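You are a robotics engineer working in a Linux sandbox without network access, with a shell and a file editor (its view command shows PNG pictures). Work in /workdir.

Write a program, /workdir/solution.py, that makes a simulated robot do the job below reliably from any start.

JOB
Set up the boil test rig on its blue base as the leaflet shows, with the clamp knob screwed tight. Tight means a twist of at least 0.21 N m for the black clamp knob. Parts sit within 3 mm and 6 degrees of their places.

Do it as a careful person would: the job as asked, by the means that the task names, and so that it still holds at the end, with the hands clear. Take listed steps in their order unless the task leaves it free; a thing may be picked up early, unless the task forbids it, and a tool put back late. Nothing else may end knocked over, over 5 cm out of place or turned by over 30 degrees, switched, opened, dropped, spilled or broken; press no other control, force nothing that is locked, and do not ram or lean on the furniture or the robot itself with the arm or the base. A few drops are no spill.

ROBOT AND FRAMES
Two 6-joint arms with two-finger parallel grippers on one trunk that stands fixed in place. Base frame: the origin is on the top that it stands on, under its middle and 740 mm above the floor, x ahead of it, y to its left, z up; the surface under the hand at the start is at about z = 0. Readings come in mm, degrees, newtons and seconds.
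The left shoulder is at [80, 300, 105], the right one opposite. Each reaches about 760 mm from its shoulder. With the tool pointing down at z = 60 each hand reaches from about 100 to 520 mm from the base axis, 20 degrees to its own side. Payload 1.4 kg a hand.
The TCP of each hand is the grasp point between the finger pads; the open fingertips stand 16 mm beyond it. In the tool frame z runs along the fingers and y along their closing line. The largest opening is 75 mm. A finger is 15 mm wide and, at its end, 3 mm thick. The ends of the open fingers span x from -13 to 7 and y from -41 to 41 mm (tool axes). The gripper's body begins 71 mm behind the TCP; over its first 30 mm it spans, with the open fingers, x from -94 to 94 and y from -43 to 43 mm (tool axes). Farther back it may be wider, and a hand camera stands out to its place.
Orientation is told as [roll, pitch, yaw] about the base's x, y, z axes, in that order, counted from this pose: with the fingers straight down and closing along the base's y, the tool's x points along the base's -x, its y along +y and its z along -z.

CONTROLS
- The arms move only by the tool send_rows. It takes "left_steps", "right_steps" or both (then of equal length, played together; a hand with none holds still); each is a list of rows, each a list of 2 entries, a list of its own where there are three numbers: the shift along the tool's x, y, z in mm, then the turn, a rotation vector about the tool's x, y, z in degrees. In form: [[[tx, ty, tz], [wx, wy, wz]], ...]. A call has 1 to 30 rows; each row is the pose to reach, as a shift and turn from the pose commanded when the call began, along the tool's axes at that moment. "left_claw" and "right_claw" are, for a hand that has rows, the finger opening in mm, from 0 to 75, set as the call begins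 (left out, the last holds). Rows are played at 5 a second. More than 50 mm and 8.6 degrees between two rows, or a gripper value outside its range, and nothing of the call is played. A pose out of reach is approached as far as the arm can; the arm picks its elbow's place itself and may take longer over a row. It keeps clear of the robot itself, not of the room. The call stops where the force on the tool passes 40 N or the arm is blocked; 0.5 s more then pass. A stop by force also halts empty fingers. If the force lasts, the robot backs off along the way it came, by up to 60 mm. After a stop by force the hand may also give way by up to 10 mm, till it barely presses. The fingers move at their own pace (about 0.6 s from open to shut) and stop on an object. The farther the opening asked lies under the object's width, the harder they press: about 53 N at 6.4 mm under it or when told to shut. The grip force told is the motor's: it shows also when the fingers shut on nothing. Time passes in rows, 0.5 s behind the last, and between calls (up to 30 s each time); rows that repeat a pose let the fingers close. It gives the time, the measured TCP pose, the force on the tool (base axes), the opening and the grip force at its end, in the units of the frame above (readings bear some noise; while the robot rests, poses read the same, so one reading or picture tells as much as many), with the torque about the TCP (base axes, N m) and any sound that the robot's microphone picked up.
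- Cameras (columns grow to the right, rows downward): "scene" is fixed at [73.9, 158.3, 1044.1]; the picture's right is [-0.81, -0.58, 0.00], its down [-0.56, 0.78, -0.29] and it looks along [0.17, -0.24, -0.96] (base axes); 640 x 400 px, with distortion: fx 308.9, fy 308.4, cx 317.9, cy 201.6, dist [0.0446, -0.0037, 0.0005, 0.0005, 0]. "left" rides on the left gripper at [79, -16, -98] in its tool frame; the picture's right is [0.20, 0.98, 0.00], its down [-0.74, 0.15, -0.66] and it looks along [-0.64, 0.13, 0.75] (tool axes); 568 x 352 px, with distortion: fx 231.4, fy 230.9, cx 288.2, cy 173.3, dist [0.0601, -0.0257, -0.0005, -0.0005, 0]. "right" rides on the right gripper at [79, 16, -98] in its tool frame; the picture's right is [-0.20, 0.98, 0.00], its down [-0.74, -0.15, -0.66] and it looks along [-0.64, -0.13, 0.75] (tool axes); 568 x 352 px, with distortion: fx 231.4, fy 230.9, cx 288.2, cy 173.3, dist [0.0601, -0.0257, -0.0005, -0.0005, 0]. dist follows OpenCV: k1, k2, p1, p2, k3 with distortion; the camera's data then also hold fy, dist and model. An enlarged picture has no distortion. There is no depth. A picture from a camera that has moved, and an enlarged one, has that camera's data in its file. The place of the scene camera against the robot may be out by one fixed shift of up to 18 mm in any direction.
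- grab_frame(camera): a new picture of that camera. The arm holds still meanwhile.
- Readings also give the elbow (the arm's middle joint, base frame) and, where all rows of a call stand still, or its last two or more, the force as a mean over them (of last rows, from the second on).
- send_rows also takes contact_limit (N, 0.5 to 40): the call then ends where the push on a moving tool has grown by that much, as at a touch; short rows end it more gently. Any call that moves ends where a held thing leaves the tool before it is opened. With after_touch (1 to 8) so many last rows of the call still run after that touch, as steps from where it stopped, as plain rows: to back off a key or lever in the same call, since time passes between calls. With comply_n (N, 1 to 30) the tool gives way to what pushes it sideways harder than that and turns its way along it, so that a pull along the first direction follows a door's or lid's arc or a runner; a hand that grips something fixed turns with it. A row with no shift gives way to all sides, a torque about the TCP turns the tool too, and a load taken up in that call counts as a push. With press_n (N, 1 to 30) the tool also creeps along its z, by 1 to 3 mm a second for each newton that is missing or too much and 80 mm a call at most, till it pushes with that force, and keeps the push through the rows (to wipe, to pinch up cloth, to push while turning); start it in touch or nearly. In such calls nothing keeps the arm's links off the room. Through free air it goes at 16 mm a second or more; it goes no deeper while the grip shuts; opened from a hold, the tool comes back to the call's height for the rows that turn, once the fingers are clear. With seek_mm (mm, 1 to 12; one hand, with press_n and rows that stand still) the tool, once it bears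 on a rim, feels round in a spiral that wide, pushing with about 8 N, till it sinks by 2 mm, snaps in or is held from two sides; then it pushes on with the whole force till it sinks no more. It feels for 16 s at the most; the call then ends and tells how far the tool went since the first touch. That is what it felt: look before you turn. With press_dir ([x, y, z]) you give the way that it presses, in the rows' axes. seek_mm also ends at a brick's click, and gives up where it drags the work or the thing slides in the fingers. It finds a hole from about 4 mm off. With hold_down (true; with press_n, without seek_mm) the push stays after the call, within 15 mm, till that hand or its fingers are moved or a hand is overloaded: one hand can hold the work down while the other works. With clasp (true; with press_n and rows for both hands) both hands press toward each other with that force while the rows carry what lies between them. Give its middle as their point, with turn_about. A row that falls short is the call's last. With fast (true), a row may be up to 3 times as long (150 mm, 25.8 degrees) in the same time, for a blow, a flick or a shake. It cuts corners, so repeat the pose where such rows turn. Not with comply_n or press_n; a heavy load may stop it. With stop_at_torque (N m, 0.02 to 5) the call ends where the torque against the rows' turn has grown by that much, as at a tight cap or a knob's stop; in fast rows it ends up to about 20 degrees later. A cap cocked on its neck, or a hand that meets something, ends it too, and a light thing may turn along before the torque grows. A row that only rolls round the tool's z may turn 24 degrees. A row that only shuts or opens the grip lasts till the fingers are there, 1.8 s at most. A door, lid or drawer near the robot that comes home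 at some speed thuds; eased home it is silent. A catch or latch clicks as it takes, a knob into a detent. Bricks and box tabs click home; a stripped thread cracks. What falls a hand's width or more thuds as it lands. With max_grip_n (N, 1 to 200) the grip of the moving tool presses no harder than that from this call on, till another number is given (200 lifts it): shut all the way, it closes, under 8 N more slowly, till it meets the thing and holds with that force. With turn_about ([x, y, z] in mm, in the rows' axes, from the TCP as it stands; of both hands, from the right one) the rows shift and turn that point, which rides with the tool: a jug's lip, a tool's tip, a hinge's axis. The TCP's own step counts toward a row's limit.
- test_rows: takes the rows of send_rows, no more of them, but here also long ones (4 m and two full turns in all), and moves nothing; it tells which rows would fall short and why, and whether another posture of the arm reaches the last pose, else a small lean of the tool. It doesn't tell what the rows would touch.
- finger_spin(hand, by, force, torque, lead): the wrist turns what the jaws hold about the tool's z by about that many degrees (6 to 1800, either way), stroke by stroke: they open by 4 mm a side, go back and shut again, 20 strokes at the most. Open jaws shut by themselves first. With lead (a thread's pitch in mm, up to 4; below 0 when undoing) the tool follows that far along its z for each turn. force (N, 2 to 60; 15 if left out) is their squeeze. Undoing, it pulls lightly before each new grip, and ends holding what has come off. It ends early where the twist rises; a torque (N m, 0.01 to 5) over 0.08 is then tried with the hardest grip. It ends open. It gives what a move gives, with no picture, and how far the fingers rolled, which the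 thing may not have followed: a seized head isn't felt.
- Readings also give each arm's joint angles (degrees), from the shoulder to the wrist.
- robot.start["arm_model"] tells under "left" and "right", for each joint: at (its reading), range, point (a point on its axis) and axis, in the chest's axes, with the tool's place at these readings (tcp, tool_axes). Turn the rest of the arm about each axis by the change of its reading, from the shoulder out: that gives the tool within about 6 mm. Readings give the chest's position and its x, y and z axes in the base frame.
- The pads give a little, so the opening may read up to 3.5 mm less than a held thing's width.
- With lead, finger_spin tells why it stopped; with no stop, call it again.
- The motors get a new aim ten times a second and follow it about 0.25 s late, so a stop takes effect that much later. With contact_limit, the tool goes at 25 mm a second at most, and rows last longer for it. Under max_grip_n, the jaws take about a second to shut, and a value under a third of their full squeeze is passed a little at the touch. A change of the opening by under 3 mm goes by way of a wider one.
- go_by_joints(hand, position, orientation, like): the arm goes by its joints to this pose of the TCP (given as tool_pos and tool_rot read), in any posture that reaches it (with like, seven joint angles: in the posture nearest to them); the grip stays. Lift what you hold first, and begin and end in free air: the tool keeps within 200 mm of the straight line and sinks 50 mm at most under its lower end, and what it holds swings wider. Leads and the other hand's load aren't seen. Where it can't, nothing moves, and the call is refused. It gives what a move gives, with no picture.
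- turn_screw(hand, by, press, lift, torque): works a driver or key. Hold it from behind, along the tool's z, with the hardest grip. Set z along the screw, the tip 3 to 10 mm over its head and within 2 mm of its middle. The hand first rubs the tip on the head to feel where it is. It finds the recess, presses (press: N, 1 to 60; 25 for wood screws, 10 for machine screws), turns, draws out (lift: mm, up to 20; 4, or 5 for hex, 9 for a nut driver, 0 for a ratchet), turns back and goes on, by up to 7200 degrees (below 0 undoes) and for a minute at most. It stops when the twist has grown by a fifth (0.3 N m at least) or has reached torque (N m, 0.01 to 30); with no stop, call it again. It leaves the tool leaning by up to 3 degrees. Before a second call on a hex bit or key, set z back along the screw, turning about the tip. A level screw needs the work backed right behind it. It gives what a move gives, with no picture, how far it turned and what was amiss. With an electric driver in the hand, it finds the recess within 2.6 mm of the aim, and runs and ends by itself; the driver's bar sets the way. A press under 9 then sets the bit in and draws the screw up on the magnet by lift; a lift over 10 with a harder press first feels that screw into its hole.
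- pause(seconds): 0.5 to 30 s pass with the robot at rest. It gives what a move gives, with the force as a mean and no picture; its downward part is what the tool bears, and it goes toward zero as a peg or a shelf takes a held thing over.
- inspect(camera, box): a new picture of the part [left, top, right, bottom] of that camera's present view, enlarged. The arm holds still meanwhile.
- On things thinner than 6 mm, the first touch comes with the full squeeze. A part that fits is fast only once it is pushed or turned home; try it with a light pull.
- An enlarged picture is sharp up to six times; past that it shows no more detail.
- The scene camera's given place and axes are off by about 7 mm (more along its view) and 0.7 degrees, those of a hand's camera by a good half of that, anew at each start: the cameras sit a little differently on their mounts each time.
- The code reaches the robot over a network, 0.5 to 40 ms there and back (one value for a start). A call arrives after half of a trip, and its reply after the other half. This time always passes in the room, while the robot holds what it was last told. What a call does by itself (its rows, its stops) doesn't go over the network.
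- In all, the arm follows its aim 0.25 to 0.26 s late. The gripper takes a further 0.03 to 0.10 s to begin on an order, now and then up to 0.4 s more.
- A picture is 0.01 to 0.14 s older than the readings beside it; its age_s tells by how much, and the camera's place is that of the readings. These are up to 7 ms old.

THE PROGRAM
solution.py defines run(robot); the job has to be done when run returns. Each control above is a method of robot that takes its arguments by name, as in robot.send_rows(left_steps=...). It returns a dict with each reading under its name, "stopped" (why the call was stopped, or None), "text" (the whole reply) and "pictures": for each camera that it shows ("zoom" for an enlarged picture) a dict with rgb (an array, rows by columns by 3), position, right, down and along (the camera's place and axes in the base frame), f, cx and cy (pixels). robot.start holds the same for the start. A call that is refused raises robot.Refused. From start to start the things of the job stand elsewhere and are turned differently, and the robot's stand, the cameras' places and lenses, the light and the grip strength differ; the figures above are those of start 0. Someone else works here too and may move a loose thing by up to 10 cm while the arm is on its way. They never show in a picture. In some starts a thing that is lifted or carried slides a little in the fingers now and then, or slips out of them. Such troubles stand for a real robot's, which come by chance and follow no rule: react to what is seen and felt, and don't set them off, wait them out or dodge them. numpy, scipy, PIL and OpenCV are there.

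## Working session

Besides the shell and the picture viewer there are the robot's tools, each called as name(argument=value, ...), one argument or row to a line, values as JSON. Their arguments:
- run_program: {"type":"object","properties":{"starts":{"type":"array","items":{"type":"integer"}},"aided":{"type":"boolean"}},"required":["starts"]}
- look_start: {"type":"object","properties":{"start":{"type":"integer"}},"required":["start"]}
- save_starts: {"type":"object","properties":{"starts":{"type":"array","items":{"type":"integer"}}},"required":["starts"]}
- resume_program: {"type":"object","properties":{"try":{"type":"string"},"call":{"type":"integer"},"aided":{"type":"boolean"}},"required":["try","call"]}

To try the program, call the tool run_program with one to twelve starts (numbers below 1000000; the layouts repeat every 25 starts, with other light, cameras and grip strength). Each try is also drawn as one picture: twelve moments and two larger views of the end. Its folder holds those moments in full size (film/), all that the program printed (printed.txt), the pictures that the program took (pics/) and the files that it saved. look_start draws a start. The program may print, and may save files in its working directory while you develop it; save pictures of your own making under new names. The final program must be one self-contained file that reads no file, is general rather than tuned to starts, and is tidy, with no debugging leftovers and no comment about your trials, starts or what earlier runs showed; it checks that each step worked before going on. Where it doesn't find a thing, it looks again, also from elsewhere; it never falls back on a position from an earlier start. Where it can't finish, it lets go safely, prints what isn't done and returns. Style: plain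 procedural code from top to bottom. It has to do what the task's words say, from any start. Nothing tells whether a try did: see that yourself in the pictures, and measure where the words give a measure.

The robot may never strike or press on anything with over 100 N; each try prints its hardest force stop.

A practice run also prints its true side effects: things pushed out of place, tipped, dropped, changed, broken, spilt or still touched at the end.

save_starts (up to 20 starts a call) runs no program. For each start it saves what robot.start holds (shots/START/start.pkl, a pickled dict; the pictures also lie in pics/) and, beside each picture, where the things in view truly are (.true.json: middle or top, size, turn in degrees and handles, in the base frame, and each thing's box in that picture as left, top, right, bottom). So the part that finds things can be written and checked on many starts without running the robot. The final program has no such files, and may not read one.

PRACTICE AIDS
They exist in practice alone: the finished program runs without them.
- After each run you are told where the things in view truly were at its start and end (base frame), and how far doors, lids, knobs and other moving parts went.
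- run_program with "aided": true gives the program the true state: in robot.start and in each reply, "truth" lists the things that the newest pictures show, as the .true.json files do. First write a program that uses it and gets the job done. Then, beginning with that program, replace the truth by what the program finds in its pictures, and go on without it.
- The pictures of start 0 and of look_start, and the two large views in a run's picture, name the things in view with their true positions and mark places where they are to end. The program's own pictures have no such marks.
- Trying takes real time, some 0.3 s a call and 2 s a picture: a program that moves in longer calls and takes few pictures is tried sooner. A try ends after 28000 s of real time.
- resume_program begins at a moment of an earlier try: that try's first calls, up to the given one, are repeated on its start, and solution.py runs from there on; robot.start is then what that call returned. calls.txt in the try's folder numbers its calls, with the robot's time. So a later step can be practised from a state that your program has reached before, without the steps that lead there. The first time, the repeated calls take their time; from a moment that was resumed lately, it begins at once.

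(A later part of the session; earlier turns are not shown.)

```bash
cd /workdir && cat src/d_parts.py src/e_space.py
```

```text
# ---------------------------------------------------------------- the parts
# Each kind has a mesh to see it by, blocks to keep clear of, and grips as (point, heading, width, merit).

def block(centre, half, corner=0.0, R=np.eye(3)):
    return pose(centre, R), np.array(half, float), corner


def box(low, high):
    return block(np.add(low, high) / 2, np.subtract(high, low) / 2)


def drum(radius, bottom, top, at=(0, 0)):
    return block([*at, (bottom + top) / 2], [radius, radius, (top - bottom) / 2], radius)


def moved(T, blocks):
    return [(T @ P, half, corner) for P, half, corner in blocks]


def grips(width, heights, along=(0,), headings=(0,), merit=0.0):
    """The first height holds best; each one after it is a little worse."""
    return [(np.array([x, 0.0, z]), h, width, merit - 0.5 * i) for i, z in enumerate(heights) for x in along for h in headings]


def skin_of(shape, spacing):
    """Points along a shape's sharp edges, about that far apart."""
    a, b = shape["V"][shape["ends"][shape["fold"]]].transpose(1, 0, 2)
    points = np.vstack([np.linspace(u, v, 2 + int(2 * norm(u - v) / spacing)) for u, v in zip(a, b)])
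    return points[np.unique(np.floor(points / spacing), axis=0, return_index=True)[1]]


def kind(name, solids, blocks=(), holds=(), turns=1, flips=False, rests=(0,), colour=None, sharp=0.85):
    """turns: how often it maps on itself about its axis (24 when round); rests: the tilts that it can lie at."""
    shape = mesh(*solids, sharp=sharp)
    same = pose(R=spin(Z, np.arange(turns) * 360.0 / turns))
    return Record(name=name, shape=shape, blocks=list(blocks), grips=list(holds), turns=turns, rests=rests, colour=colour,
                  same=np.concatenate([same, same @ pose(R=turn(Y * 180))]) if flips else same,
                  middle=shape["middle"], radius=shape["radius"], skin=skin_of(shape, 7.0))


def sleeve(half):
    return square([(9.3, -half), (11.5, -half), (11.5, half), (9.3, half), (7.6, half - 1.8), (7.6, 1.8 - half)], closed=True)


def slot(at, across):
    profile = [(47.2, 1.8, 10), (50.25, 4.87, 10), (50.25, 4.87, 24), (49, 2.7, 24), (47.2, 1.8, 22)]
    return prism([(b, a, z) if across else (a, b, z) for a, b, z in profile], at, closed=True)


ROUND = 24
STOVE, POST, BACK_SLOT, SIDE_SLOT = (-5, 22), (-5, -68), (55, 22), (-5, 88)

BASE = kind("blue base", [
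    prism([(66.5, 99.5, 0), (67, 100, 0.5), (67, 100, 9.4), (66.4, 99.4, 10)]),
    lathe([(29.2, 10), (32, 10), (32, 14), (30.2, 14), (29.2, 13)], STOVE, closed=True),
    square([(7, 10), (7, 163.5), (4.4, 168.5)], POST), lathe([(3.7, 168.5), (3.7, 183), (2.7, 184)], POST, sides=16),
    slot(SIDE_SLOT, False), slot(BACK_SLOT, True)],
    [box((-67, -100, 0), (67, 100, 10)), drum(32, 10, 14, STOVE), box((-12, -75, 10), (2, -61, 168)),
     drum(4, 168, 186, POST), box((-55, 83, 10), (45, 93, 24)), box((50, -28, 10), (60, 72, 24))])
TILE = kind("heat tile", [lathe([(26.5, -7), (28, -5.5), (28, 6.5), (27.5, 7), (22.2, 7), (21.2, 6), (21.2, 0.5)])],
            [drum(28, -7, 7)], grips(56, (3, 4.5, 6, 7.5)), ROUND, rests=(0, 90, 180))
BURNER = kind("burner", [lathe([(19, -11), (20, -10), (20, 9.5), (18.5, 11), (13.5, 11), (12, 9.5), (12, -7)])],
              [drum(20, -11, 11)], grips(40, (3, 5, 7, 9)), ROUND, rests=(0, 90, 180))
WICK = kind("wick", [lathe([(10, -15), (11, -14), (11, 14), (10, 15)])],
            [drum(11, -15, 15)], grips(22, (8, 10.5, 12, 13.5)), ROUND, True, (0, 90))
SIMMER = kind("simmer ring", [lathe([(21.5, -6), (23, -6), (23, 5), (22, 6), (13.1, 6), (13.1, 2), (21.5, 2)], closed=True)],
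              [drum(23, -6, 6)], grips(46, (1.5, 3, 4.5, 6)), ROUND, rests=(0, 90, 180))
SPACER = kind("spacer", [sleeve(29.5)], [block((0, 0, 0), (11.5, 11.5, 29.5))], grips(23, (19, 23, 26)), 4, True, (0, 90))
POT_RING = kind("pot ring", [
    sleeve(10), prism([(23.5, 6, -10), (23.5, 6, 2)], (34.9, 0)),
    lathe([(21.5, -10), (33, -10), (33, 2), (30.5, 2), (29.5, 1), (29.5, -7.5), (21.5, -7.5)], (90, 0), closed=True)],
    [block((0, 0, 0), (11.5, 11.5, 10)), box((11, -6, -10), (58, 6, 2)), drum(33, -10, 2, (90, 0))],
    grips(23, (2, 5), headings=(0, 180)) + grips(12, (-2.5, 0, 2), (22, 34, 46), (0, 180), -0.5)
    + grips(66, (-2.5, 0), (90,), range(0, 360, 20), -2), rests=(0, 180))
POT = kind("pot", [lathe([(26, -25), (28, -23), (28, 25), (26.5, 25), (26.5, -23)])],
           [drum(28, -25, 25)], grips(56, (14, 18)), ROUND, rests=(0, 90, 180))
LID = kind("lid", [lathe([(23.5, -8.5), (25, -3), (29, -3), (29, 0), (13, 0), (13, 8.5), (9, 8.5), (7.5, 7), (7.5, -8.5)], closed=True)],
           [drum(25, -8.5, -3), drum(29, -3, 0), drum(13, 0, 8.5)],
           grips(26, (6, 7.5, 9, 10.5)) + grips(58, (-1.5, 1), merit=-4), ROUND, rests=(0, 90, 180))
BUNG = kind("bung", [lathe([(6.8, -8.5), (7.4, -0.4), (11, -0.4), (11, 8.5), (6.3, 8.5), (3.9, 4), (3.9, -8.5)], closed=True)],
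            [drum(7.4, -8.5, -0.4), drum(11, -0.4, 8.5)], grips(22, (4, 6, 7.5, 9, 10.5)) + grips(22, (2, 0.5), merit=-1),
            ROUND, rests=(0, 90, 180))
PROBE_ARM = kind("probe arm", [
    sleeve(10), prism([(35.5, 6, -5), (35.5, 6, 5.5)], (46.9, 0)),
    lathe([(3, -4), (9, -4), (9, 8), (5.4, 8), (3, 4)], (90, 0), closed=True, sides=24)],
    [block((0, 0, 0), (11.5, 11.5, 10)), box((11, -6, -5), (82, 6, 6)), drum(9, -4, 8, (90, 0))],
    grips(23, (2, 5), headings=(0, 180)) + grips(12, (0, 2.5), (24, 40, 60), (0, 180), -0.5), rests=(0, 180))
KNOB = kind("knob", [lathe([(10, -11), (10, -3), (15.5, -3), (15.5, 10), (14.5, 11)])],
            [drum(10, -11, -3), drum(16, -3, 11)], grips(32, (4, 6, 8)), ROUND, rests=(0, 90, 180))
THERMOMETER = kind("thermometer", [lathe([(0.5, -44), (2, -39), (2, 32), (21, 32), (21, 44)])],
                   [drum(2, -44, 32), drum(21, 32, 44)], grips(42, (38, 40)), ROUND, rests=(90, 75, 180))
SCREEN = kind("draft screen", [prism([(43, 1, -45), (46, 1, -42), (46, 1, 42), (43, 1, 45)])],
              [block((0, 0, 0), (46, 1, 45))], grips(2, (33, 38), (0, -20, 20, -36, 36)), 2, rests=(0,))
LEAFLET = kind("leaflet", [placed(pose(R=turn(Y * 27)), prism([(0.5, 210, 0), (0.5, 210, 297)]))],
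               [block((69, 0, 132), (4, 212, 150), R=turn(Y * 27)), box((20, -212, 0), (193, 212, 30))])

# The bench's fixed furniture, from the middle of the blue base's underside.
BOARD = box((-120, -380, -9), (180, 380, 0))
FURNITURE = [box((104, 124, 0), (118, 226, 15)), box((104, 249, 0), (118, 351, 15)), drum(14, 0, 43, (120, -340)),
             box((405, -1500, 0), (900, 1500, 900)), box((-900, 605, 0), (900, 900, 900)), box((-900, -1500, 650), (900, 1500, 900))]

PARTS = [TILE, BURNER, WICK, SIMMER, SPACER, POT_RING, SPACER, POT, LID, BUNG, PROBE_ARM, KNOB, THERMOMETER, SCREEN, SCREEN]


# ---------------------------------------------------------------- the robot's body and the room around it
# The robot is a set of balls (x, y, z, radius); all that it must keep clear of is a list of blocks.

def beads(a, b, radius, count):
    return np.column_stack([np.linspace(a, b, count), np.full(count, float(radius))])


FINGER_SECTIONS = np.array([(16, -5, -0.45, 2.25), (-10.6, -29, 0.4, 7.1), (-27, -42, 1.2, 14), (-49, -85, 2.3, 23), (-64, -95, 2.5, 26)])
PINCH = np.array([1.0, 0.0, 10.0])
WIDEST = 75.0


def finger_beads(z):
    back, inner, outer = (np.interp(-z, -FINGER_SECTIONS[:, 0], column) for column in FINGER_SECTIONS.T[1:])
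    r = (outer - inner) / 2
    return beads((7 - r, inner + r, z), (back + r, inner + r, z), r, 2 + int((7 - back - 2 * r) / max(1.7 * r, 4.5)))


FINGER_BALLS = np.vstack([finger_beads(z) for z in (14.6, 10, 5, -1, -8, -16, -25, -36, -48, -60)])
PALM_BALLS = np.vstack([beads((x, -32, -72), (x, 32, -72), 21, 4) for x in (-78, -55, -32, -9)]
                       + [beads((x, -42, -60), (x, 42, -60), 7, 8) for x in (-91, 4)]
                       + [beads((-44, 0, -100), (-44, 0, -190), 33, 4)])
LINK_BALLS = {1: beads((0, 0, 150), (0, 0, 264), 50, 4), 2: beads((5, 0, 50), (215, 0, 60), 47, 6),
              3: np.array([(0, 0, 0, 46), (35, 0, 45, 38), (74, 0, 56, 42), (74, 0, 0, 38.0)])}
MAST = [drum(52, 0, 48, (-5, 0)), drum(40, 48, 130, (-10, 0)), block((-88, 0, 330), (28, 28, 250), 28, turn(-Y * 18.6)),
        box((-220, -90, 560), (-30, 90, 800))]
FEET = [b for x, y, _ in FOOT.values() for b in (box((x - 40, y - 102, 0), (x + 38, y + 102, 7)), drum(46, 0, 150, (x + 6, y)))]
TABLE = box((-2000, -2000, -500), (2000, 2000, 0))


def gripper_mesh(opening):
    finger = loft([[(7, opening / 2 + outer, z), (back, opening / 2 + outer, z), (back, opening / 2 + inner, z),
                    (7, opening / 2 + inner, z)] for z, back, inner, outer in FINGER_SECTIONS[::-1]])
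    other = finger[0] * [1, -1, 1], finger[1][:, ::-1]
    return mesh(finger, other, prism([(52, 48, -88), (52, 48, -56)], (-43, 0)), lathe([(30, -200), (30, -88)], (-44, 0), sides=8))


def hand_balls(arm, opening):
    """The fingers, and the palm with its camera, in the tool's frame."""
    finger = FINGER_BALLS + [0, opening / 2, 0, 0]
    camera = arm.given_mount[:3, 3] - 13 * arm.given_mount[:3, 2]
    return [np.vstack([finger, finger * [1, -1, 1, 1]]),
            np.vstack([PALM_BALLS, beads((-14, 0, -120), camera - 8 * Z, 11, 8), [(*camera, 21)]])]


def link_balls(frames):
    return np.concatenate([apply(frames[k], balls[:, :3]) for k, balls in LINK_BALLS.items()], -2), \
        np.concatenate([balls[:, 3] for balls in LINK_BALLS.values()])


def arm_blocks(arm, q, opening=WIDEST):
    """An arm in that posture, as something for the other arm to keep clear of."""
    frames = chain(arm.hand, q)
    half = opening / 2
    palm = [box((-95, -half - 28, -92), (10, half + 28, -30)), box((-45, -half - 15, -30), (8, half + 15, 17)),
            drum(32, -200, -88, (-44, 0)), box((-14, -32, -132), (104, 32, -92))]
    return moved(frames[-1], palm) + [drum(r, p[2] - r, p[2] + r, p[:2]) for p, r in zip(*link_balls(frames))]


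def stacked(blocks):
    frames, halves, corners = (np.array(column, np.float32) for column in zip(*blocks))
    return frames[:, :3, 3], frames[:, :3, :3], halves, corners, (np.abs(frames[:, :3, :3]) @ halves[..., None])[..., 0]


def clearance(balls, radii, stack, enough):
    """How far each set of balls (sets x balls x 3) keeps from the stacked blocks, counted up to enough."""
    centres, axes, halves, corners, extents = stack
    balls, radii = balls.astype(np.float32), np.asarray(radii, np.float32)
    low, high = (balls - radii[..., None]).min(1) - enough, (balls + radii[..., None]).max(1) + enough
    pairs = np.argwhere(((low[:, None] < centres + extents) & (high[:, None] > centres - extents)).all(2))
    least = np.full(len(balls), float(enough))
    for first in range(0, len(pairs), 1000):
        i, k = pairs[first:first + 1000].T
        out = np.abs((balls[i] - centres[k, None]) @ axes[k]) - halves[k, None]
        a, b, up = out[..., 0] + corners[k, None], out[..., 1] + corners[k, None], out[..., 2]
        flat = np.sqrt(np.maximum(a, 0) ** 2 + np.maximum(b, 0) ** 2) + np.minimum(np.maximum(a, b), 0) - corners[k, None]
        far = np.sqrt(np.maximum(flat, 0) ** 2 + np.maximum(up, 0) ** 2) + np.minimum(np.maximum(flat, up), 0)
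        np.minimum.at(least, i, (far - radii).min(1))
    return least


def arm_clearance(arm, q, groups, stack, enough):
    """How far the arm and the groups of balls on its tool keep from the blocks, in each posture."""
    frames = chain(arm.hand, q)
    sets = [link_balls(frames)] + [(apply(frames[-1], group[:, :3]), group[:, 3]) for group in groups]
    return np.min([clearance(balls, radii, stack, enough) for balls, radii in sets], 0)


def supports(job):
    return [TABLE] + (moved(job.base.pose, [BOARD]) if job.base.pose is not None else [])


def obstacles(job, without=None):
    """All that stands on or around the bench, the arms aside."""
    blocks = MAST + FEET + (moved(job.base.pose, FURNITURE) if job.base.pose is not None else [])
    for thing in job.things:
        if thing.pose is not None and thing is not without and not thing.held:
            blocks = blocks + moved(thing.pose, thing.kind.blocks)
    return blocks


def other_arm(job, arm):
    return job.arms["left" if arm.hand == "right" else "right"]


# ---------------------------------------------------------------- paths

SWEEP = np.array([7.0, 7.0, 6.0, 4.5, 3.5, 2.5])
MARGIN = 14.0


def sweep(a, b):
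    """About how many millimetres the hand sweeps between two postures."""
    return np.linalg.norm((a - b) * SWEEP, axis=-1)


def find_path(job, arm, start, goal, groups, stack):
    """Postures from start to goal with free straight ways between them; the margin may be less near the ends."""
    ends = np.array([start, goal])
    at_ends = arm_clearance(arm, ends, groups, stack, MARGIN)

    def free(q):
        need = np.minimum((at_ends + 0.12 * sweep(q[:, None], ends)).min(1), MARGIN) - 1
        return arm_clearance(arm, q, groups, stack, MARGIN) >= need

    def passable(a, b):
        return free(np.linspace(a, b, 3 + int(sweep(a, b) / 14))[1:-1]).all()

    if passable(start, goal):
        return ends
    for count in (120, 300):
        mix, tuck = job.dice.uniform(-0.3, 1.3, (count, 1)).clip(0, 1), job.dice.uniform(0, 1, (count, 1)) ** 2
        nodes = start + mix * (goal - start)
        nodes += tuck * (arm.home - nodes) * [0, 1, 1, 0.5, 0.5, 0] + job.dice.normal(size=(count, 6)) * 50 / SWEEP
        nodes = np.clip(nodes, LOWEST + 8, HIGHEST - 8)
        nodes = np.vstack([ends, nodes[free(nodes)]])
        lengths, sound = sweep(nodes[:, None], nodes) + 30, set()
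        lengths[0, 1] = lengths[1, 0] = np.inf
        for _ in range(count):
            before = dijkstra(lengths, indices=1, return_predecessors=True)[1]
            if before[0] < 0:
                break
            route = [0]
            while route[-1] != 1:
                route.append(before[route[-1]])
            for a, b in zip(route, route[1:]):
                if (a, b) not in sound and not passable(nodes[a], nodes[b]):
                    lengths[a, b] = lengths[b, a] = np.inf
                    break
                sound.add((a, b))
            else:
                return nodes[route]
    raise Trouble(f"no free way for the {arm.hand} arm")
```

```bash
cd /workdir && cat src/f_motion.py src/g_view.py
```

```text
# ---------------------------------------------------------------- moving the arms
# The readings are off by what calibration finds: six joint offsets, the sag of two wrist joints, a shift of
# the foot and the camera's seat. Plans are made in true poses and turned into read ones to be played.

OFFSETS, SAG, FOOT_SHIFT, CAMERA_SEAT = slice(0, 6), slice(6, 8), slice(8, 11), slice(11, 17)
USUAL_ERROR = np.array([0.0] * 6 + [0.5, 0.9] + [0.0] * 9)
ERROR_SPREAD = np.array([2.5] * 6 + [0.4, 0.6] + [1.2] * 3 + [4.0] * 3 + [0.45] * 3)
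OVER_LOOSE_PARTS = box((-2000, -2000, -500), (2000, 2000, 62))
NARROW = 10.0


def joint_errors(error, q):
    pitch, yaw = np.radians(q[..., 1:4].sum(-1)), np.radians(q[..., 4])
    sag = np.zeros(q.shape)
    sag[..., 3:5] = error[SAG] * np.stack([(0.98 + 0.62 * np.cos(yaw)) * np.cos(pitch), -0.62 * np.sin(pitch) * np.sin(yaw)], -1)
    return error[OFFSETS] + sag


def true_tool(arm, error, q):
    return shifted(chain(arm.hand, q + joint_errors(error, q))[-1], error[FOOT_SHIFT])


def read_joints(job, arm):
    return solve_joints(arm.hand, tool_reading(arm.hand, job.reading))[0]


def tool_pose(job, arm):
    return true_tool(arm, arm.error, read_joints(job, arm))


def reach(arm, T):
    return solve_joints(arm.hand, shifted(T, -arm.error[FOOT_SHIFT]), arm.error[OFFSETS])


def posture(job, arm):
    q = read_joints(job, arm)
    return q + joint_errors(arm.error, q)


def as_read(arm, q):
    return chain(arm.hand, q - joint_errors(arm.error, q - joint_errors(arm.error, q)))[-1]


def opening_of(job, arm):
    return job.reading[arm.hand + "_grip_width"]


def play(job, arm, aims, claw=None, **options):
    """Send the tool through the aims; tells whether it got through without a stop."""
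    if claw is not None:
        options[arm.hand + "_claw"] = float(np.clip(claw, 0, WIDEST))
    count = math.ceil(max(np.divide(gap(arm.aim, aims[0]), (45, 8))))
    aims = [between(arm.aim, aims[0], k / count) for k in range(1, count)] + list(aims)
    for first in range(0, len(aims), 30):
        part = np.array(aims[first:first + 30])
        rows = [[step[:3, 3].tolist(), rotvec_of(step[:3, :3]).tolist()] for step in inverse(arm.aim) @ part]
        job.reading = job.robot.send_rows(**{arm.hand + "_steps": rows}, **options)
        arm.aim = tool_reading(arm.hand, job.reading) if job.reading["stopped"] else part[-1]
        if job.reading["stopped"]:
            return False
    return True


def paced(poses, mm, degrees):
    """Pick rows from a fine run of poses, starting and ending gently."""
    turns = np.linalg.norm(rotvec_of(poses[1:, :3, :3] @ np.swapaxes(poses[:-1, :3, :3], 1, 2)), axis=1)
    cost = np.cumsum(np.maximum(np.linalg.norm(np.diff(poses[:, :3, 3], axis=0), axis=1) / mm, turns / degrees))
    shares = np.cumsum([0.45] + [1.0] * math.ceil(cost[-1] - 0.8) + [0.35])
    picks = np.minimum(np.searchsorted(cost, shares / shares[-1] * cost[-1]) + 1, len(poses) - 1)
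    return [*poses[picks[:-1]], poses[-1]]


def tool_groups(arm, opening):
    """The balls that ride on the tool, with those of what it holds."""
    load = [np.column_stack([apply(arm.hold, arm.load.kind.skin), np.full(len(arm.load.kind.skin), 3.0)])] if arm.load else []
    return hand_balls(arm, opening) + load


def transit_stack(job, arm):
    other = other_arm(job, arm)
    return stacked([OVER_LOOSE_PARTS] + obstacles(job) + arm_blocks(other, posture(job, other), opening_of(job, other)))


def travel(job, arm, goal, claw=None):
    """Go to a posture through free air, above all that may lie loose."""
    start = posture(job, arm)
    groups = tool_groups(arm, max(opening_of(job, arm), claw or 0))
    route = find_path(job, arm, start, goal, groups, transit_stack(job, arm))
    fine = np.vstack([np.linspace(a, b, 3 + int(sweep(a, b) / 2)) for a, b in zip(route, route[1:])])
    aims = paced(as_read(arm, fine), *((32, 6.5) if arm.load else (42, 7.4)))
    done = play(job, arm, aims + aims[-1:], claw)
    now = tool_reading(arm.hand, job.reading)
    arm.aim = between(arm.aim, now, 0.3)
    if not done or gap(now, aims[-1])[0] > 25:
        raise Trouble(f"the {arm.hand} arm was stopped on its way: {job.reading['stopped']}")


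def go_home(job, arm):
    if sweep(posture(job, arm), arm.home) > 40:
        travel(job, arm, arm.home)


def glide_aim(job, arm, end, step, rest=0, **options):
    count = max(1, math.ceil(max(np.divide(gap(arm.aim, end), (step, min(step / 2.5, 7))))))
    return play(job, arm, [between(arm.aim, end, (k + 1) / count) for k in range(count)] + [end] * rest, **options)


def shift_by(job, arm, shift, step=20.0, **options):
    """Move the tool by a true shift without turning it."""
    now = tool_pose(job, arm)
    a, b = as_read(arm, reach(arm, np.array([now, shifted(now, shift)]))[0])
    return glide_aim(job, arm, pose(arm.aim[:3, 3] + b[:3, 3] - a[:3, 3], b[:3, :3] @ a[:3, :3].T @ arm.aim[:3, :3]), step, **options)


def steer(job, arm, T, step=20.0, **options):
    """Move the tool straight to a true pose, keeping the lead that the aim has over it."""
    a, b = tool_reading(arm.hand, job.reading), as_read(arm, reach(arm, T)[0])
    return glide_aim(job, arm, pose(arm.aim[:3, 3] + b[:3, 3] - a[:3, 3], b[:3, :3] @ a[:3, :3].T @ arm.aim[:3, :3]), step, **options)


# ---------------------------------------------------------------- taking pictures

def camera_pose(arm, error, q):
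    return true_tool(arm, error, q) @ arm.given_mount @ nudge(error[CAMERA_SEAT], np.zeros(3))


def look(job, arm, points=None):
    """A picture from this hand's camera, enlarged to the points if any are given."""
    q, size = read_joints(job, arm), arm.lens["size"]
    C = camera_pose(arm, arm.error, q)
    middle, half = size / 2, size / 2
    if points is not None:
        flat = (project(arm.lens, apply(inverse(C), points)) - arm.lens["centre"]).clip(-size, size) / arm.lens["f"]
        uv = flat * (1 + arm.bulge * (flat ** 2).sum(1, keepdims=True).clip(0, 0.6)) * arm.lens["f"] + arm.lens["centre"]
        half = np.clip((np.ptp(uv, axis=0) / size).max(), 1 / 5.5, 1) * size / 2
        middle = np.clip((uv.min(0) + uv.max(0)) / 2, half, size - half)
    frame = [int(round(v)) for v in (*(middle - half), *(middle + half))]
    pic = picture_of(job.robot.inspect(camera=arm.hand, box=frame)["pictures"]["zoom"])
    grippers = [(gripper_mesh(opening_of(job, a)), tool_pose(job, a)) for a in job.arms.values()]
    return {**pic, "pose": C, "joints": q, "arm": arm, "grippers": grippers}


def corners_around(centre, half):
    return np.array(centre) + np.array(half) * [(x, y, z) for x in (-1, 1) for y in (-1, 1) for z in (-1, 1)]


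def outlooks(arm, dice):
    """A stock of postures that hold the camera over the bench, with the camera's pose in each."""
    q = dice.uniform((-115, -70, -60, -10, -72, -110), (115, 75, 75, 81, 72, 110), (60000, 6))
    T = np.vstack([chain(arm.hand, part)[-1] for part in np.split(q, 6)])
    C = T @ arm.given_mount
    keep = (T[:, 2, 3] > 95) & (C[:, 2, 3] > 110) & (C[:, 2, 3] < 530) & (C[:, 2, 2] < 0.15) & (C[:, 0, 3] > 20) & (T[:, 0, 3] < 640)
    return q[keep], C[keep].astype(np.float32)


def in_the_open(lens, points):
    """Which points lie in the picture and clear of the nearly shut fingers?"""
    u, v = np.moveaxis(project(lens, points) - lens["centre"], -1, 0) / lens["f"]
    return in_frame(lens, points, 14) & ((v < -0.2) | (np.abs(u) > 0.3 + 0.75 * v))


def sight_share(eye, points, stack):
    """The share of the points that no block hides from the eye."""
    ways = eye - points
    steps = np.arange(14, np.linalg.norm(ways, axis=1).min() - 40, 9.0)
    return np.mean(clearance(points[:, None] + steps[:, None] * unit(ways)[:, None], np.full(len(steps), 3.0), stack, 1.0) > 0)


def best_views(job, arms, points, liking, without=None, keep_off=(), margin=MARGIN, checks=40):
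    """Free postures that show the points, as (arm, posture), best first; liking rates postures and eyes."""
    rated = []
    for arm in arms:
        q, C = arm.outlooks
        shown = in_the_open(arm.lens, (points - C[:, None, :3, 3]) @ C[:, :3, :3]).mean(1)
        score = 6 * shown + liking(arm, q, C[:, :3, 3]) - sweep(q, posture(job, arm)) / 1500
        best = np.argsort(-score)[:600]
        other = other_arm(job, arm)
        rest = arm_blocks(other, other.home if len(arms) > 1 else posture(job, other), opening_of(job, other)) + list(keep_off)
        room = arm_clearance(arm, q[best], hand_balls(arm, NARROW), stacked([OVER_LOOSE_PARTS] + obstacles(job) + rest), margin)
        for k in best[room >= margin][:checks]:
            stack = stacked(obstacles(job, without) + rest + arm_blocks(arm, q[k])[4:])
            rated.append((score[k] + 6 * (sight_share(C[k, :3, 3], points, stack) - 1), arm, q[k]))
    return [(arm, q) for _, arm, q in sorted(rated, key=lambda entry: -entry[0])]


def take_view(job, views, clear_other=True):
    """Go to the first of the views that there is a way to; gives the arm."""
    for arm, q in views[:4]:
        try:
            if clear_other:
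                go_home(job, other_arm(job, arm))
            if sweep(q, posture(job, arm)) > 20:
                travel(job, arm, q, NARROW)
            return arm
        except Trouble:
            continue
    raise Trouble("no place to look from")


def elevation(ways):
    return np.degrees(np.arcsin(unit(ways)[..., 2]))


def ground_view(pic, z, xs, ys):
    """The picture's tones laid on a level grid, and where it shows that grid."""
    spots = apply(inverse(pic["pose"]), np.stack([*np.meshgrid(xs, ys, indexing="ij"), np.full((len(xs), len(ys)), z)], -1))
    return sample(pic["tone"], project(pic, spots)), in_frame(pic, spots, 1)


def sight_of(job, pic, *without):
    """What fit_pose needs of a picture: also the things that may stand in the way."""
    blockers = [(t.kind.shape, t.pose) for t in job.things if t.pose is not None and not any(t is w for w in without)]
    return pic, pic["pose"], blockers + pic["grippers"]


def slid(pic, T, middle, pixels):
    """The pose swung about the camera so that its middle moves by these pixels."""
    seen = apply(inverse(pic["pose"]) @ T, middle)
    swing = np.degrees(np.cross(unit(seen), unit(seen + np.append(pixels, 0) * seen[2] / pic["f"])))
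    return turned(T, pic["pose"][:3, :3] @ swing, pic["pose"][:3, 3])


# ---------------------------------------------------------------- the blue base and calibration

BASE_TOP = 9.0


def fit_base(pic, T, pixels):
    """The blue base's pose near T as this picture shows it, with the share of edges found and their information."""
    sights = [(pic, pic["pose"], pic["grippers"])]
    shifts = best_shifts(pic, BASE.shape, inverse(pic["pose"]) @ T, pixels, 3 if pixels > 50 else 2, 2)
    fits = [fit_pose(BASE.shape, slid(pic, T, BASE.middle, shift), sights, held_by(15, 4), (14, 8, 4, 2.5), 500) for _, shift in shifts]
    return max(fits, key=lambda fit: fit[1], default=(T, 0.0, None))


def spot_base(pic):
    """Look for a blue plate of the right size on a ground of another colour; gives its pose or None."""
    xs, ys = np.arange(40, 700, 6.0), np.arange(-620, 620, 6.0)
    tone, shown = ground_view(pic, BASE_TOP + 10, xs, ys)
    blue = np.where(shown, tone[..., 2] - tone[..., 0], np.median((tone[..., 2] - tone[..., 0])[shown])).astype(np.float32)
    u, v = np.mgrid[-25:26, -25:26] * 6.0
    guesses = []
    for yaw in range(0, 180, 12):
        c, s = heading(yaw)[:2]
        out = np.maximum(np.abs(c * u + s * v) - 67, np.abs(c * v - s * u) - 100)
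        inside, around = out < 0, (out > 0) & (out < 28)
        score = cv2.filter2D(blue, -1, (inside / inside.sum() - around / around.sum()).astype(np.float32))
        i, j = np.unravel_index(score.argmax(), score.shape)
        guesses.append((score[i, j], xs[i], ys[j], yaw))
    fits = [fit_base(pic, pose((x, y, BASE_TOP), turn(Z * (yaw + flip))), 14)
            for _, x, y, yaw in sorted(guesses)[-3:] for flip in (0, 90, 180, 270)]
    T, share, _ = max(fits, key=lambda fit: fit[1])
    return T if share > 0.56 else None


def add_sighting(job, pic, T, told):
    """Keep where a picture showed the base, and work out anew the arms' errors and the base's place."""
    doubt = np.linalg.inv(told + held_by(20, 5)) + np.diag([0.45] * 3 + [0.1] * 3) ** 2
    pic["arm"].sightings.append((pic["joints"], inverse(pic["pose"]) @ T, np.linalg.cholesky(np.linalg.inv(doubt)).T))
    arms = [arm for arm in job.arms.values() if arm.sightings]
    data = [[np.array(column) for column in zip(*arm.sightings)] for arm in arms]

    def misses(x):
        base, out = pose((*x[:2], BASE_TOP), turn(Z * x[2])), []
        for arm, error, (q, seen, weight) in zip(arms, x[3:].reshape(len(arms), -1), data):
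            off = inverse(camera_pose(arm, error, q) @ seen) @ base
            miss = np.hstack([apply(off, BASE.middle) - BASE.middle, rotvec_of(off[:, :3, :3])])
            out += [(weight @ miss[..., None]).ravel(), (error - USUAL_ERROR) / ERROR_SPREAD]
        return np.concatenate(out)

    x = np.concatenate([job.base.pose[:2, 3], [bearing(job.base.pose[:3, 0])], *(arm.error for arm in arms)])
    for round_number in range(5):
        miss = misses(x)
        slopes = np.column_stack([misses(x + 0.01 * step) - miss for step in np.eye(len(x))]) / 0.01
        weight = 1 / np.sqrt(1 + (miss / 2.5) ** 2 * (round_number > 1))
        x -= np.linalg.lstsq(slopes * weight[:, None], miss * weight, rcond=None)[0]
    job.base.pose = pose((*x[:2], BASE_TOP), turn(Z * x[2]))
    for arm, error in zip(arms, x[3:].reshape(len(arms), -1)):
        arm.error = error


def find_base(job):
    """Look over the bench from high up, from one place after another, till the blue base shows."""
    for x, y in ((320, 0), (320, 250), (320, -250), (200, 0), (450, 0)):
        middle = np.array([x, y, 0.0])

        def liking(arm, q, eyes):
            lowest = np.minimum(eyes[:, 2], chain(arm.hand, q)[-1][:, 2, 3])
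            return elevation(eyes - middle) / 30 - (lowest < 320) * 9 - (eyes[:, 0] > 330) * 9

        arm = take_view(job, best_views(job, list(job.arms.values()), corners_around(middle, (130, 280, 0)), liking, margin=40))
        T = spot_base(look(job, arm))
        if T is not None:
            job.base.pose = pose((*T[:2, 3], BASE_TOP), turn(Z * bearing(T[:3, 0])))
            return arm
    raise Trouble("the blue base was not found")


def calibrate(job, arm, wanted=7):
    """See the base from postures as unlike as can be, first from safely high up."""
    for _ in range(2 * wanted):
        known = len(arm.sightings)
        if known >= wanted:
            return
        points = apply(job.base.pose, [(x, y, 5) for x in (-75, 75) for y in (-108, 108)] + [(*POST, 100), (*POST, 180)])

        def liking(_, q, eyes):
            ways, tips = eyes - points[:4].mean(0), chain(arm.hand, q)[-1][:, :3, 3]
            fresh = np.min([np.linalg.norm((q - seen) / (25, 25, 25, 25, 35, 70), axis=1) for seen in arm.visited] or [0], 0)
            risky = (tips[:, 2] < (300 if known < 2 else 170)) | (tips[:, 0] > job.base.pose[0, 3] + 110)
            return np.minimum(fresh, 3) * 0.6 - np.abs(np.linalg.norm(ways, axis=1) - 330) / 250 - (elevation(ways) < 32) * 3 - risky * 9

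        take_view(job, best_views(job, [arm], points, liking, job.base, margin=40 if known < 2 else 22, checks=6))
        arm.visited.append(posture(job, arm))
        pic = look(job, arm, None if known == 0 else points.mean(0) + 1.15 * (points - points.mean(0)))
        T, share, told = fit_base(pic, job.base.pose, pic["f"] * (0.22 if known < 2 else 0.05))
        if share > 0.56:
            add_sighting(job, pic, T, told)
    if len(arm.sightings) < 4:
        raise Trouble(f"the {arm.hand} camera could not be calibrated")


def new_job(robot):
    dice = np.random.default_rng(0)
    arms = {}
    for hand, side in zip(HANDS, (1, -1)):
        shot, aim = robot.start["pictures"][hand], tool_reading(hand, robot.start)
        C = pose(shot["position"], Rotation.from_matrix(np.column_stack([shot["right"], shot["down"], shot["along"]])).as_matrix())
        arms[hand] = Record(hand=hand, aim=aim, given_mount=inverse(aim) @ C, error=USUAL_ERROR.copy(), sightings=[], visited=[],
                            lens={key: picture_of(shot)[key] for key in ("f", "centre", "size")}, bulge=shot["dist"][0],
                            home=np.array([side * 12.0, -48, 22, 70, 0, 0]), load=None, hold=None)
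        arms[hand].outlooks = outlooks(arms[hand], dice)
    things = [Record(kind=kind, pose=None, held=False, seated=False) for kind in [BASE, LEAFLET] + PARTS]
    return Record(robot=robot, reading=robot.start, arms=arms, dice=dice, things=things, base=things[0], leaflet=things[1], parts=things[2:])


def raise_hands(job):
    """Lean each arm back from where it stands, which lifts its hand, and then fold it."""
    for arm in job.arms.values():
        q = posture(job, arm)
        play(job, arm, paced(as_read(arm, np.linspace(q, q - [0, 22, 0, 0, 0, 0], 80)), 40, 7))
        go_home(job, arm)
```

```bash
cd /workdir && cat w/dev.py exp/log.py exp/e4.py exp/e5.py; cat w/cal3.py; ls runs w
```

```text
import sys,glob,pickle,time,os
for _f in sorted(glob.glob('/workdir/src/[a-y]_*.py')): exec(compile(open(_f).read(),_f,'exec'))
np.set_printoptions(precision=2,suppress=True,linewidth=200)
def load(n,s=None): return pickle.load(open(glob.glob('/workdir/runs/%03d_start%s/log.pkl'%(n,'*' if s is None else s))[0],'rb'))
def shot(e):
    c,p=list(e['pictures'].items())[0]; p=dict(p); p['rgb']=cv2.imdecode(p['rgb'],1); return p
def campose(p): return pose(p['position'],Rotation.from_matrix(np.array([p['right'],p['down'],p['along']]).T).as_matrix())
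def sheet(ims,cols,name='/workdir/w/a.png',size=None):
    size=size or (ims[0].shape[1],ims[0].shape[0])
    ims=[cv2.resize(i,size,interpolation=cv2.INTER_AREA) if (i.shape[1],i.shape[0])!=size else i for i in ims]
    while len(ims)%cols: ims.append(np.zeros_like(ims[0]))
    cv2.imwrite(name,np.vstack([np.hstack(ims[i:i+cols]) for i in range(0,len(ims),cols)])[...,::-1])
def gam(im,g=0.6): return (255*(im/255.)**g).astype(np.uint8)
def overlay(pic,items,scale=1,count=900,g=0.7,blockers=(),text=None,im=None):
    if im is None: im=cv2.resize(gam(pic['rgb'],g),None,fx=scale,fy=scale,interpolation=cv2.INTER_CUBIC)
    for k,(m,T) in enumerate(items):
        P,_,o=visible_edges(pic,m,T,count,blockers)
        for u,oo in zip((project(pic,apply(T,P))+0.5)*scale-0.5,o):
            x,y=int(round(u[0])),int(round(u[1])); im[y,x]=[(255,0,255),(0,255,0),(255,255,0),(0,255,255)][k%4] 
    if text: cv2.putText(im,text,(3,14),0,0.45,(255,255,255),1)
    return im
def edge_samples(shape,eye,count,sharp=0.85):
    front=(shape["N"]@eye>shape["D"])[shape["sides"]]; outline=front[:,0]!=front[:,1]
    use=np.flatnonzero(outline|(front[:,0]&shape["fold"]))
    a,b=shape["V"][shape["ends"][use]].transpose(1,0,2)
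    length=np.linalg.norm(np.cross(b-a,unit(a-eye)),axis=1)+1e-9; total=np.cumsum(length)
    spots=(np.arange(count)+0.5)*total[-1]/count; k=np.searchsorted(total,spots); t=(total[k]-spots)/length[k]
    P=b[k]-t[:,None]*(b-a)[k]; seen=~hidden(shape,eye,P)
    return shape['ends'][use][k][seen],t[seen],P[seen],unit(b-a)[k][seen]
def fit_shape(build,par,free,views,reach=(6,4,3,2,1.5,1.5),count=900,sig=1.5,pp=None):
    """views: list of [T_cam_obj,[pics],blockers]; par dict; updates in place"""
    p0=dict(par)
    for px in reach:
        m=build(par); dV=[]
        for k in free: dV.append((build({**par,k:par[k]+0.01})['V']-m['V'])/0.01)
        dV=np.array(dV); n=len(free); D=[]
        for v in views:
            T=v[0]; rows=[]
            for pic in v[1]:
                e,t,P,W=edge_samples(m,inverse(T)[:3,3],count); keep=in_frame(pic,apply(T,P))
                for o,To in (v[2] if len(v)>2 else []):
                    b=inverse(To); keep&=~hidden(o,b[:3,3],apply(b@T,P))
                if keep.sum()<5: continue
                e,t,P,W=e[keep],t[keep],P[keep],W[keep]
                uv,ac,al=edge_normals(pic,T,P,W); J=motion_rows(pic,T,P,ac,m['middle'])
                dP=dV[:,e[:,1]]*(1-t)[None,:,None]+dV[:,e[:,0]]*t[None,:,None]
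                rows.append((J,np.einsum('kni,ni->nk',dP,J[:,:3]),*edge_candidates(pic,uv,ac,al,math.ceil(max(1.5*px,4)))))
            D.append([np.concatenate(x) for x in zip(*rows)] if rows else None)
        x=np.zeros(n+6*len(views))
        for sp in px*np.array([.8,.8,.65,.5,.5,.5]):
            H=np.eye(len(x))*1e-2; g=np.zeros(len(x)); H[:n,:n]=np.eye(n)/sig**2; g[:n]=-(np.array([par[k]-p0[k] for k in free])+x[:n])/sig**2
            for i,d in enumerate(D):
                if d is None: continue
                idx=np.r_[0:n,n+6*i:n+6*i+6]; J=np.hstack([d[1],d[0]])
                miss,tr=match(d[2],d[3],J@x[idx],sp); w=tr/(3*max(sp,1)**2)
                H[np.ix_(idx,idx)]+=J.T@(J*w[:,None]); g[idx]+=J.T@(w*miss)
                if pp is not None: H[np.ix_(idx[n:],idx[n:])]+=pp; g[idx[n:]]-=pp@x[idx[n:]]
            x+=np.linalg.solve(H,g)
        for i,k in enumerate(free): par[k]+=x[i]
        for i,v in enumerate(views): v[0]=v[0]@nudge(x[n+6*i:n+6*i+6],m['middle'])
    sd=np.sqrt(np.diag(np.linalg.inv(H)))
    print(' '.join('%s=%.2f(%.2f)'%(k,par[k],s) for k,s in zip(free,sd)))
def swing(pic,T,mid,duv):
    v=apply(T,mid); w=v+np.r_[duv*v[2]/pic['f'],0]; ax=np.cross(unit(v),unit(w))
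    return pose(R=turn(np.degrees(ax)))@T
def rough(pic,m,T,px=70,sights=None,prior=None,most=3,shrink=3,reach=(16,10,5,2.5)):
    best=None
    for sc,d in best_shifts(pic,m,T,px,shrink,most):
        r=fit_pose(m,swing(pic,T,m['middle'],d),sights or [(pic,np.eye(4),[])],held_by(15,4) if prior is None else prior,reach)
        if best is None or r[1]>best[1]: best=r
    return best
def joints_of(hand, reading):
    a = reading[hand + "_joint angles"]; m = {'left':-1,'right':1}[hand]
    return np.array([m * a[0], a[1], a[3] - 90, a[4], m * (a[5] - 90), m * a[6]])
def unpack(e):
    p=e['pic']; pic=picture_of(dict(rgb=cv2.imdecode(p['jpg'],1),f=p['f'],cx=p['centre'][0],cy=p['centre'][1]))
    pic.update(pose=p['pose'],joints=p['joints'],hand=p['hand'],grippers=[(gripper_mesh(a['opening']),a['tool']) for a in e['state']['arms'].values()])
    return pic
class Fake:
    """kinematic stand-in"""
    def __init__(s,n):
        s.start=pickle.load(open(f'/workdir/shots/{n}/start.pkl','rb')); s.r={k:v for k,v in s.start.items() if k!='pictures'}; s.calls=0
    def send_rows(s,**k):
        for h in HANDS:
            if h+'_steps' in k:
                T0=tool_reading(h,s.r); prev=T0; assert len(k[h+'_steps'])<=30
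                for t,w in k[h+'_steps']:
                    T=T0@pose(t,turn(w)); g=gap(prev,T); assert g[0]<50 and g[1]<8.6,g; prev=T
                s.r=dict(s.r); s.r[h+'_tool_pos']=T[:3,3]; s.r[h+'_tool_rot']=Rotation.from_matrix(T[:3,:3]@TOOL_DOWN).as_euler('xyz',degrees=True)
                if h+'_claw' in k: s.r[h+'_grip_width']=k[h+'_claw']
                s.r['time']+=0.2*len(k[h+'_steps'])+.55
        s.r['stopped']=None; return s.r
    def inspect(s,camera,box): return {'pictures':{'zoom':s.start['pictures'][camera]}}

# ---- development logging (not part of the final program)
import pickle, time, traceback, os
np.set_printoptions(precision=2,suppress=True,linewidth=200)
LOG=[]
def keep(tag,**kw): LOG.append(dict(tag=tag,**kw))
def pack(pic):
    p={k:v for k,v in pic.items() if k in('f','centre','size','pose','joints')}
    p['jpg']=cv2.imencode('.jpg',pic['rgb'],[cv2.IMWRITE_JPEG_QUALITY,97,cv2.IMWRITE_JPEG_SAMPLING_FACTOR,cv2.IMWRITE_JPEG_SAMPLING_FACTOR_444])[1]; p['hand']=pic['arm'].hand
    return p
def state(job):
    return dict(time=job.reading['time'],things=[(t.kind.name,t.pose,t.held,t.seated) for t in job.things],
      arms={h:dict(error=a.error,given_mount=a.given_mount,tool=tool_pose(job,a),opening=opening_of(job,a),hold=a.hold,aim=a.aim,load=a.load and job.things.index(a.load)) for h,a in job.arms.items()})
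_look=look
def look(job,arm,*a,**k):
    import sys
    p=_look(job,arm,*a,**k); keep('pic',by=sys._getframe(1).f_code.co_name,pic=pack(p),state=state(job)); p['n']=len(LOG)-1; return p
def save(): pickle.dump(LOG,open('log.pkl','wb'))
def run(robot):
    try: run2(robot)
    finally: save()
def run2(robot):
    t0=time.process_time(); job=new_job(robot); raise_hands(job)
    arm=find_base(job); print('base',job.base.pose[:3,3],job.reading['time'])
    for a in (arm,other_arm(job,arm)):
        calibrate(job,a); print(a.hand,len(a.visited),a.error)
    print('base',job.base.pose[:3,3],bearing(job.base.pose[:3,0]),job.reading['time'],time.process_time()-t0)
    keep('cal',s={h:a.sightings for h,a in job.arms.items()},state=state(job))
    job.leaflet.pose=shifted(job.base.pose,[195,-25,-9])
    y0=job.base.pose[1,3]
    for j,y in enumerate(y0+np.array([-470,-235,0,235,470])):
        for x in (90,295,500)[::1 if j%2 else -1]:
            c=np.array([x,y,15.])
            pts=c+[(a,b,0) for a in(-100,0,100) for b in(-115,0,115)]
            pts=pts[clearance(pts[:,None],[0.],stacked(obstacles(job)),5)>0]
            def liking(arm,q,eyes): return np.minimum(elevation(eyes-c),78)/12-np.abs(np.linalg.norm(eyes-c,axis=1)-420)/120
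            arm=take_view(job,best_views(job,list(job.arms.values()),pts,liking,checks=12))
            p=look(job,arm,corners_around(c,(125,140,15))); e=p['pose'][:3,3]-c; print(arm.hand[0],int(elevation(e)),int(norm(e)),int(p['f']),end='; ')
    print(job.reading['time'],time.process_time()-t0)
def run(robot):
    job=new_job(robot); raise_hands(job); arm=job.arms['right']; out=[]
    def given(): 
        s=robot.inspect(camera='right',box=[0,0,568,352])['pictures']['zoom']
        return solve_joints('right',pose(s['position'],Rotation.from_matrix(np.column_stack([s['right'],s['down'],s['along']])).as_matrix())@inverse(arm.given_mount))[0]
    for q in ([108,-43,43,29,64,-104],[69,-22,-3,51,6,89],[-35,-64,67,21,-70,108],[-12,-54,21,65,-31,-71]):
        q=np.array(q,float); t=job.reading['time']; travel(job,arm,q); g=solve_joints('right',as_read(arm,q))[0]
        print('read ',read_joints(job,arm)-g,job.reading['time']-t); print('given',given()-g)
        for k in range(3):
            job.reading=robot.pause(seconds=.5); print('read ',read_joints(job,arm)-g); 
        print('given',given()-g)
    # settling on a point
    T0=pose([330,-100,150],tool_axes(35,30)); travel(job,arm,reach(arm,shifted(T0,40*Z))[0]); rng=np.random.default_rng(1)
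    for n in range(6):
        T=T0@nudge(rng.normal(size=6)*[2,2,2,1,1,1],PINCH); o=[]
        for k in range(5):
            (steer(job,arm,T) if k<2 else shift_by(job,arm,apply(T,PINCH)-apply(tool_pose(job,arm),PINCH))); now=tool_pose(job,arm); o.append('%.1f/%.1f'%(norm(apply(T,PINCH)-apply(now,PINCH)),gap(T,now)[1]))
        print(*o)
    for n in range(3):
        a=tool_pose(job,arm); o=[]
        for k in range(4): shift_by(job,arm,-Z*5*(-1)**n); o.append(str(apply(tool_pose(job,arm),PINCH)-apply(a,PINCH)))
        print(*o)
exec(open('dev.py').read())
import json
exec(open('../exp/common.py').read().split('S={')[0])
exec('MASS='+open('cal.py').read().split('MASS=')[1].split('for h in HANDS')[0])
def data(run,s):
    L=[e for e in load(run,s) if e['tag']=='pic']; F=sorted(f for f in glob.glob(f'../runs/{run:03d}_start{s}/pics/*.json') if '/000_' not in f and 'true' not in f)
    B=L[-1]['state']['things'][0][1]; D={h:[] for h in HANDS}
    for e,f in zip(L,F):
        pic=unpack(e); h=pic['hand']
        if e['by']=='calibrate' or in_frame(pic,apply(inverse(pic['pose'])@B,corners_around([0,0,0],[60,90,0]))).all():
            T,sh,told=fit_base(pic,B,pic['f']*.15)
            if sh<.6: continue
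            q=solve_joints(h,campose(json.load(open(f)))@inverse(CAM[h]))[0]
            doubt=np.linalg.inv(told+held_by(20,5))+np.diag([.45]*3+[.1]*3)**2
            D[h].append((q,pic['joints'],inverse(pic['pose'])@T,np.linalg.cholesky(np.linalg.inv(doubt)).T,grav(h,q),np.sqrt(np.diag(np.linalg.inv(told)))))
    return {h:[np.array(c) for c in zip(*d)] for h,d in D.items()}
if __name__=='__main__':
    pickle.dump({s:data(10,s) for s in (2,9,12,16)},open('c3.pkl','wb'))
runs:
002_start1
004_start8
005_start8
006_start21
007_start16
007_start2
007_start21
007_start9
008_start21
008_start8
009_start21
009_start8
010_start12
010_start14
010_start16
010_start17
010_start2
010_start9
011_start16

w:
a.png
b.png
base.pkl
base2.pkl
c3.pkl
cal.py
cal2.py
cal21.pkl
cal3.py
dev.py
fb.py
fb2.py
fp.py
gr.py
gr2.py
gr3.py
kin0.py
lg.py
parts0.py
room.py
scenes0.png
scenes18.png
scenes9.png
t.py
t1.py
```

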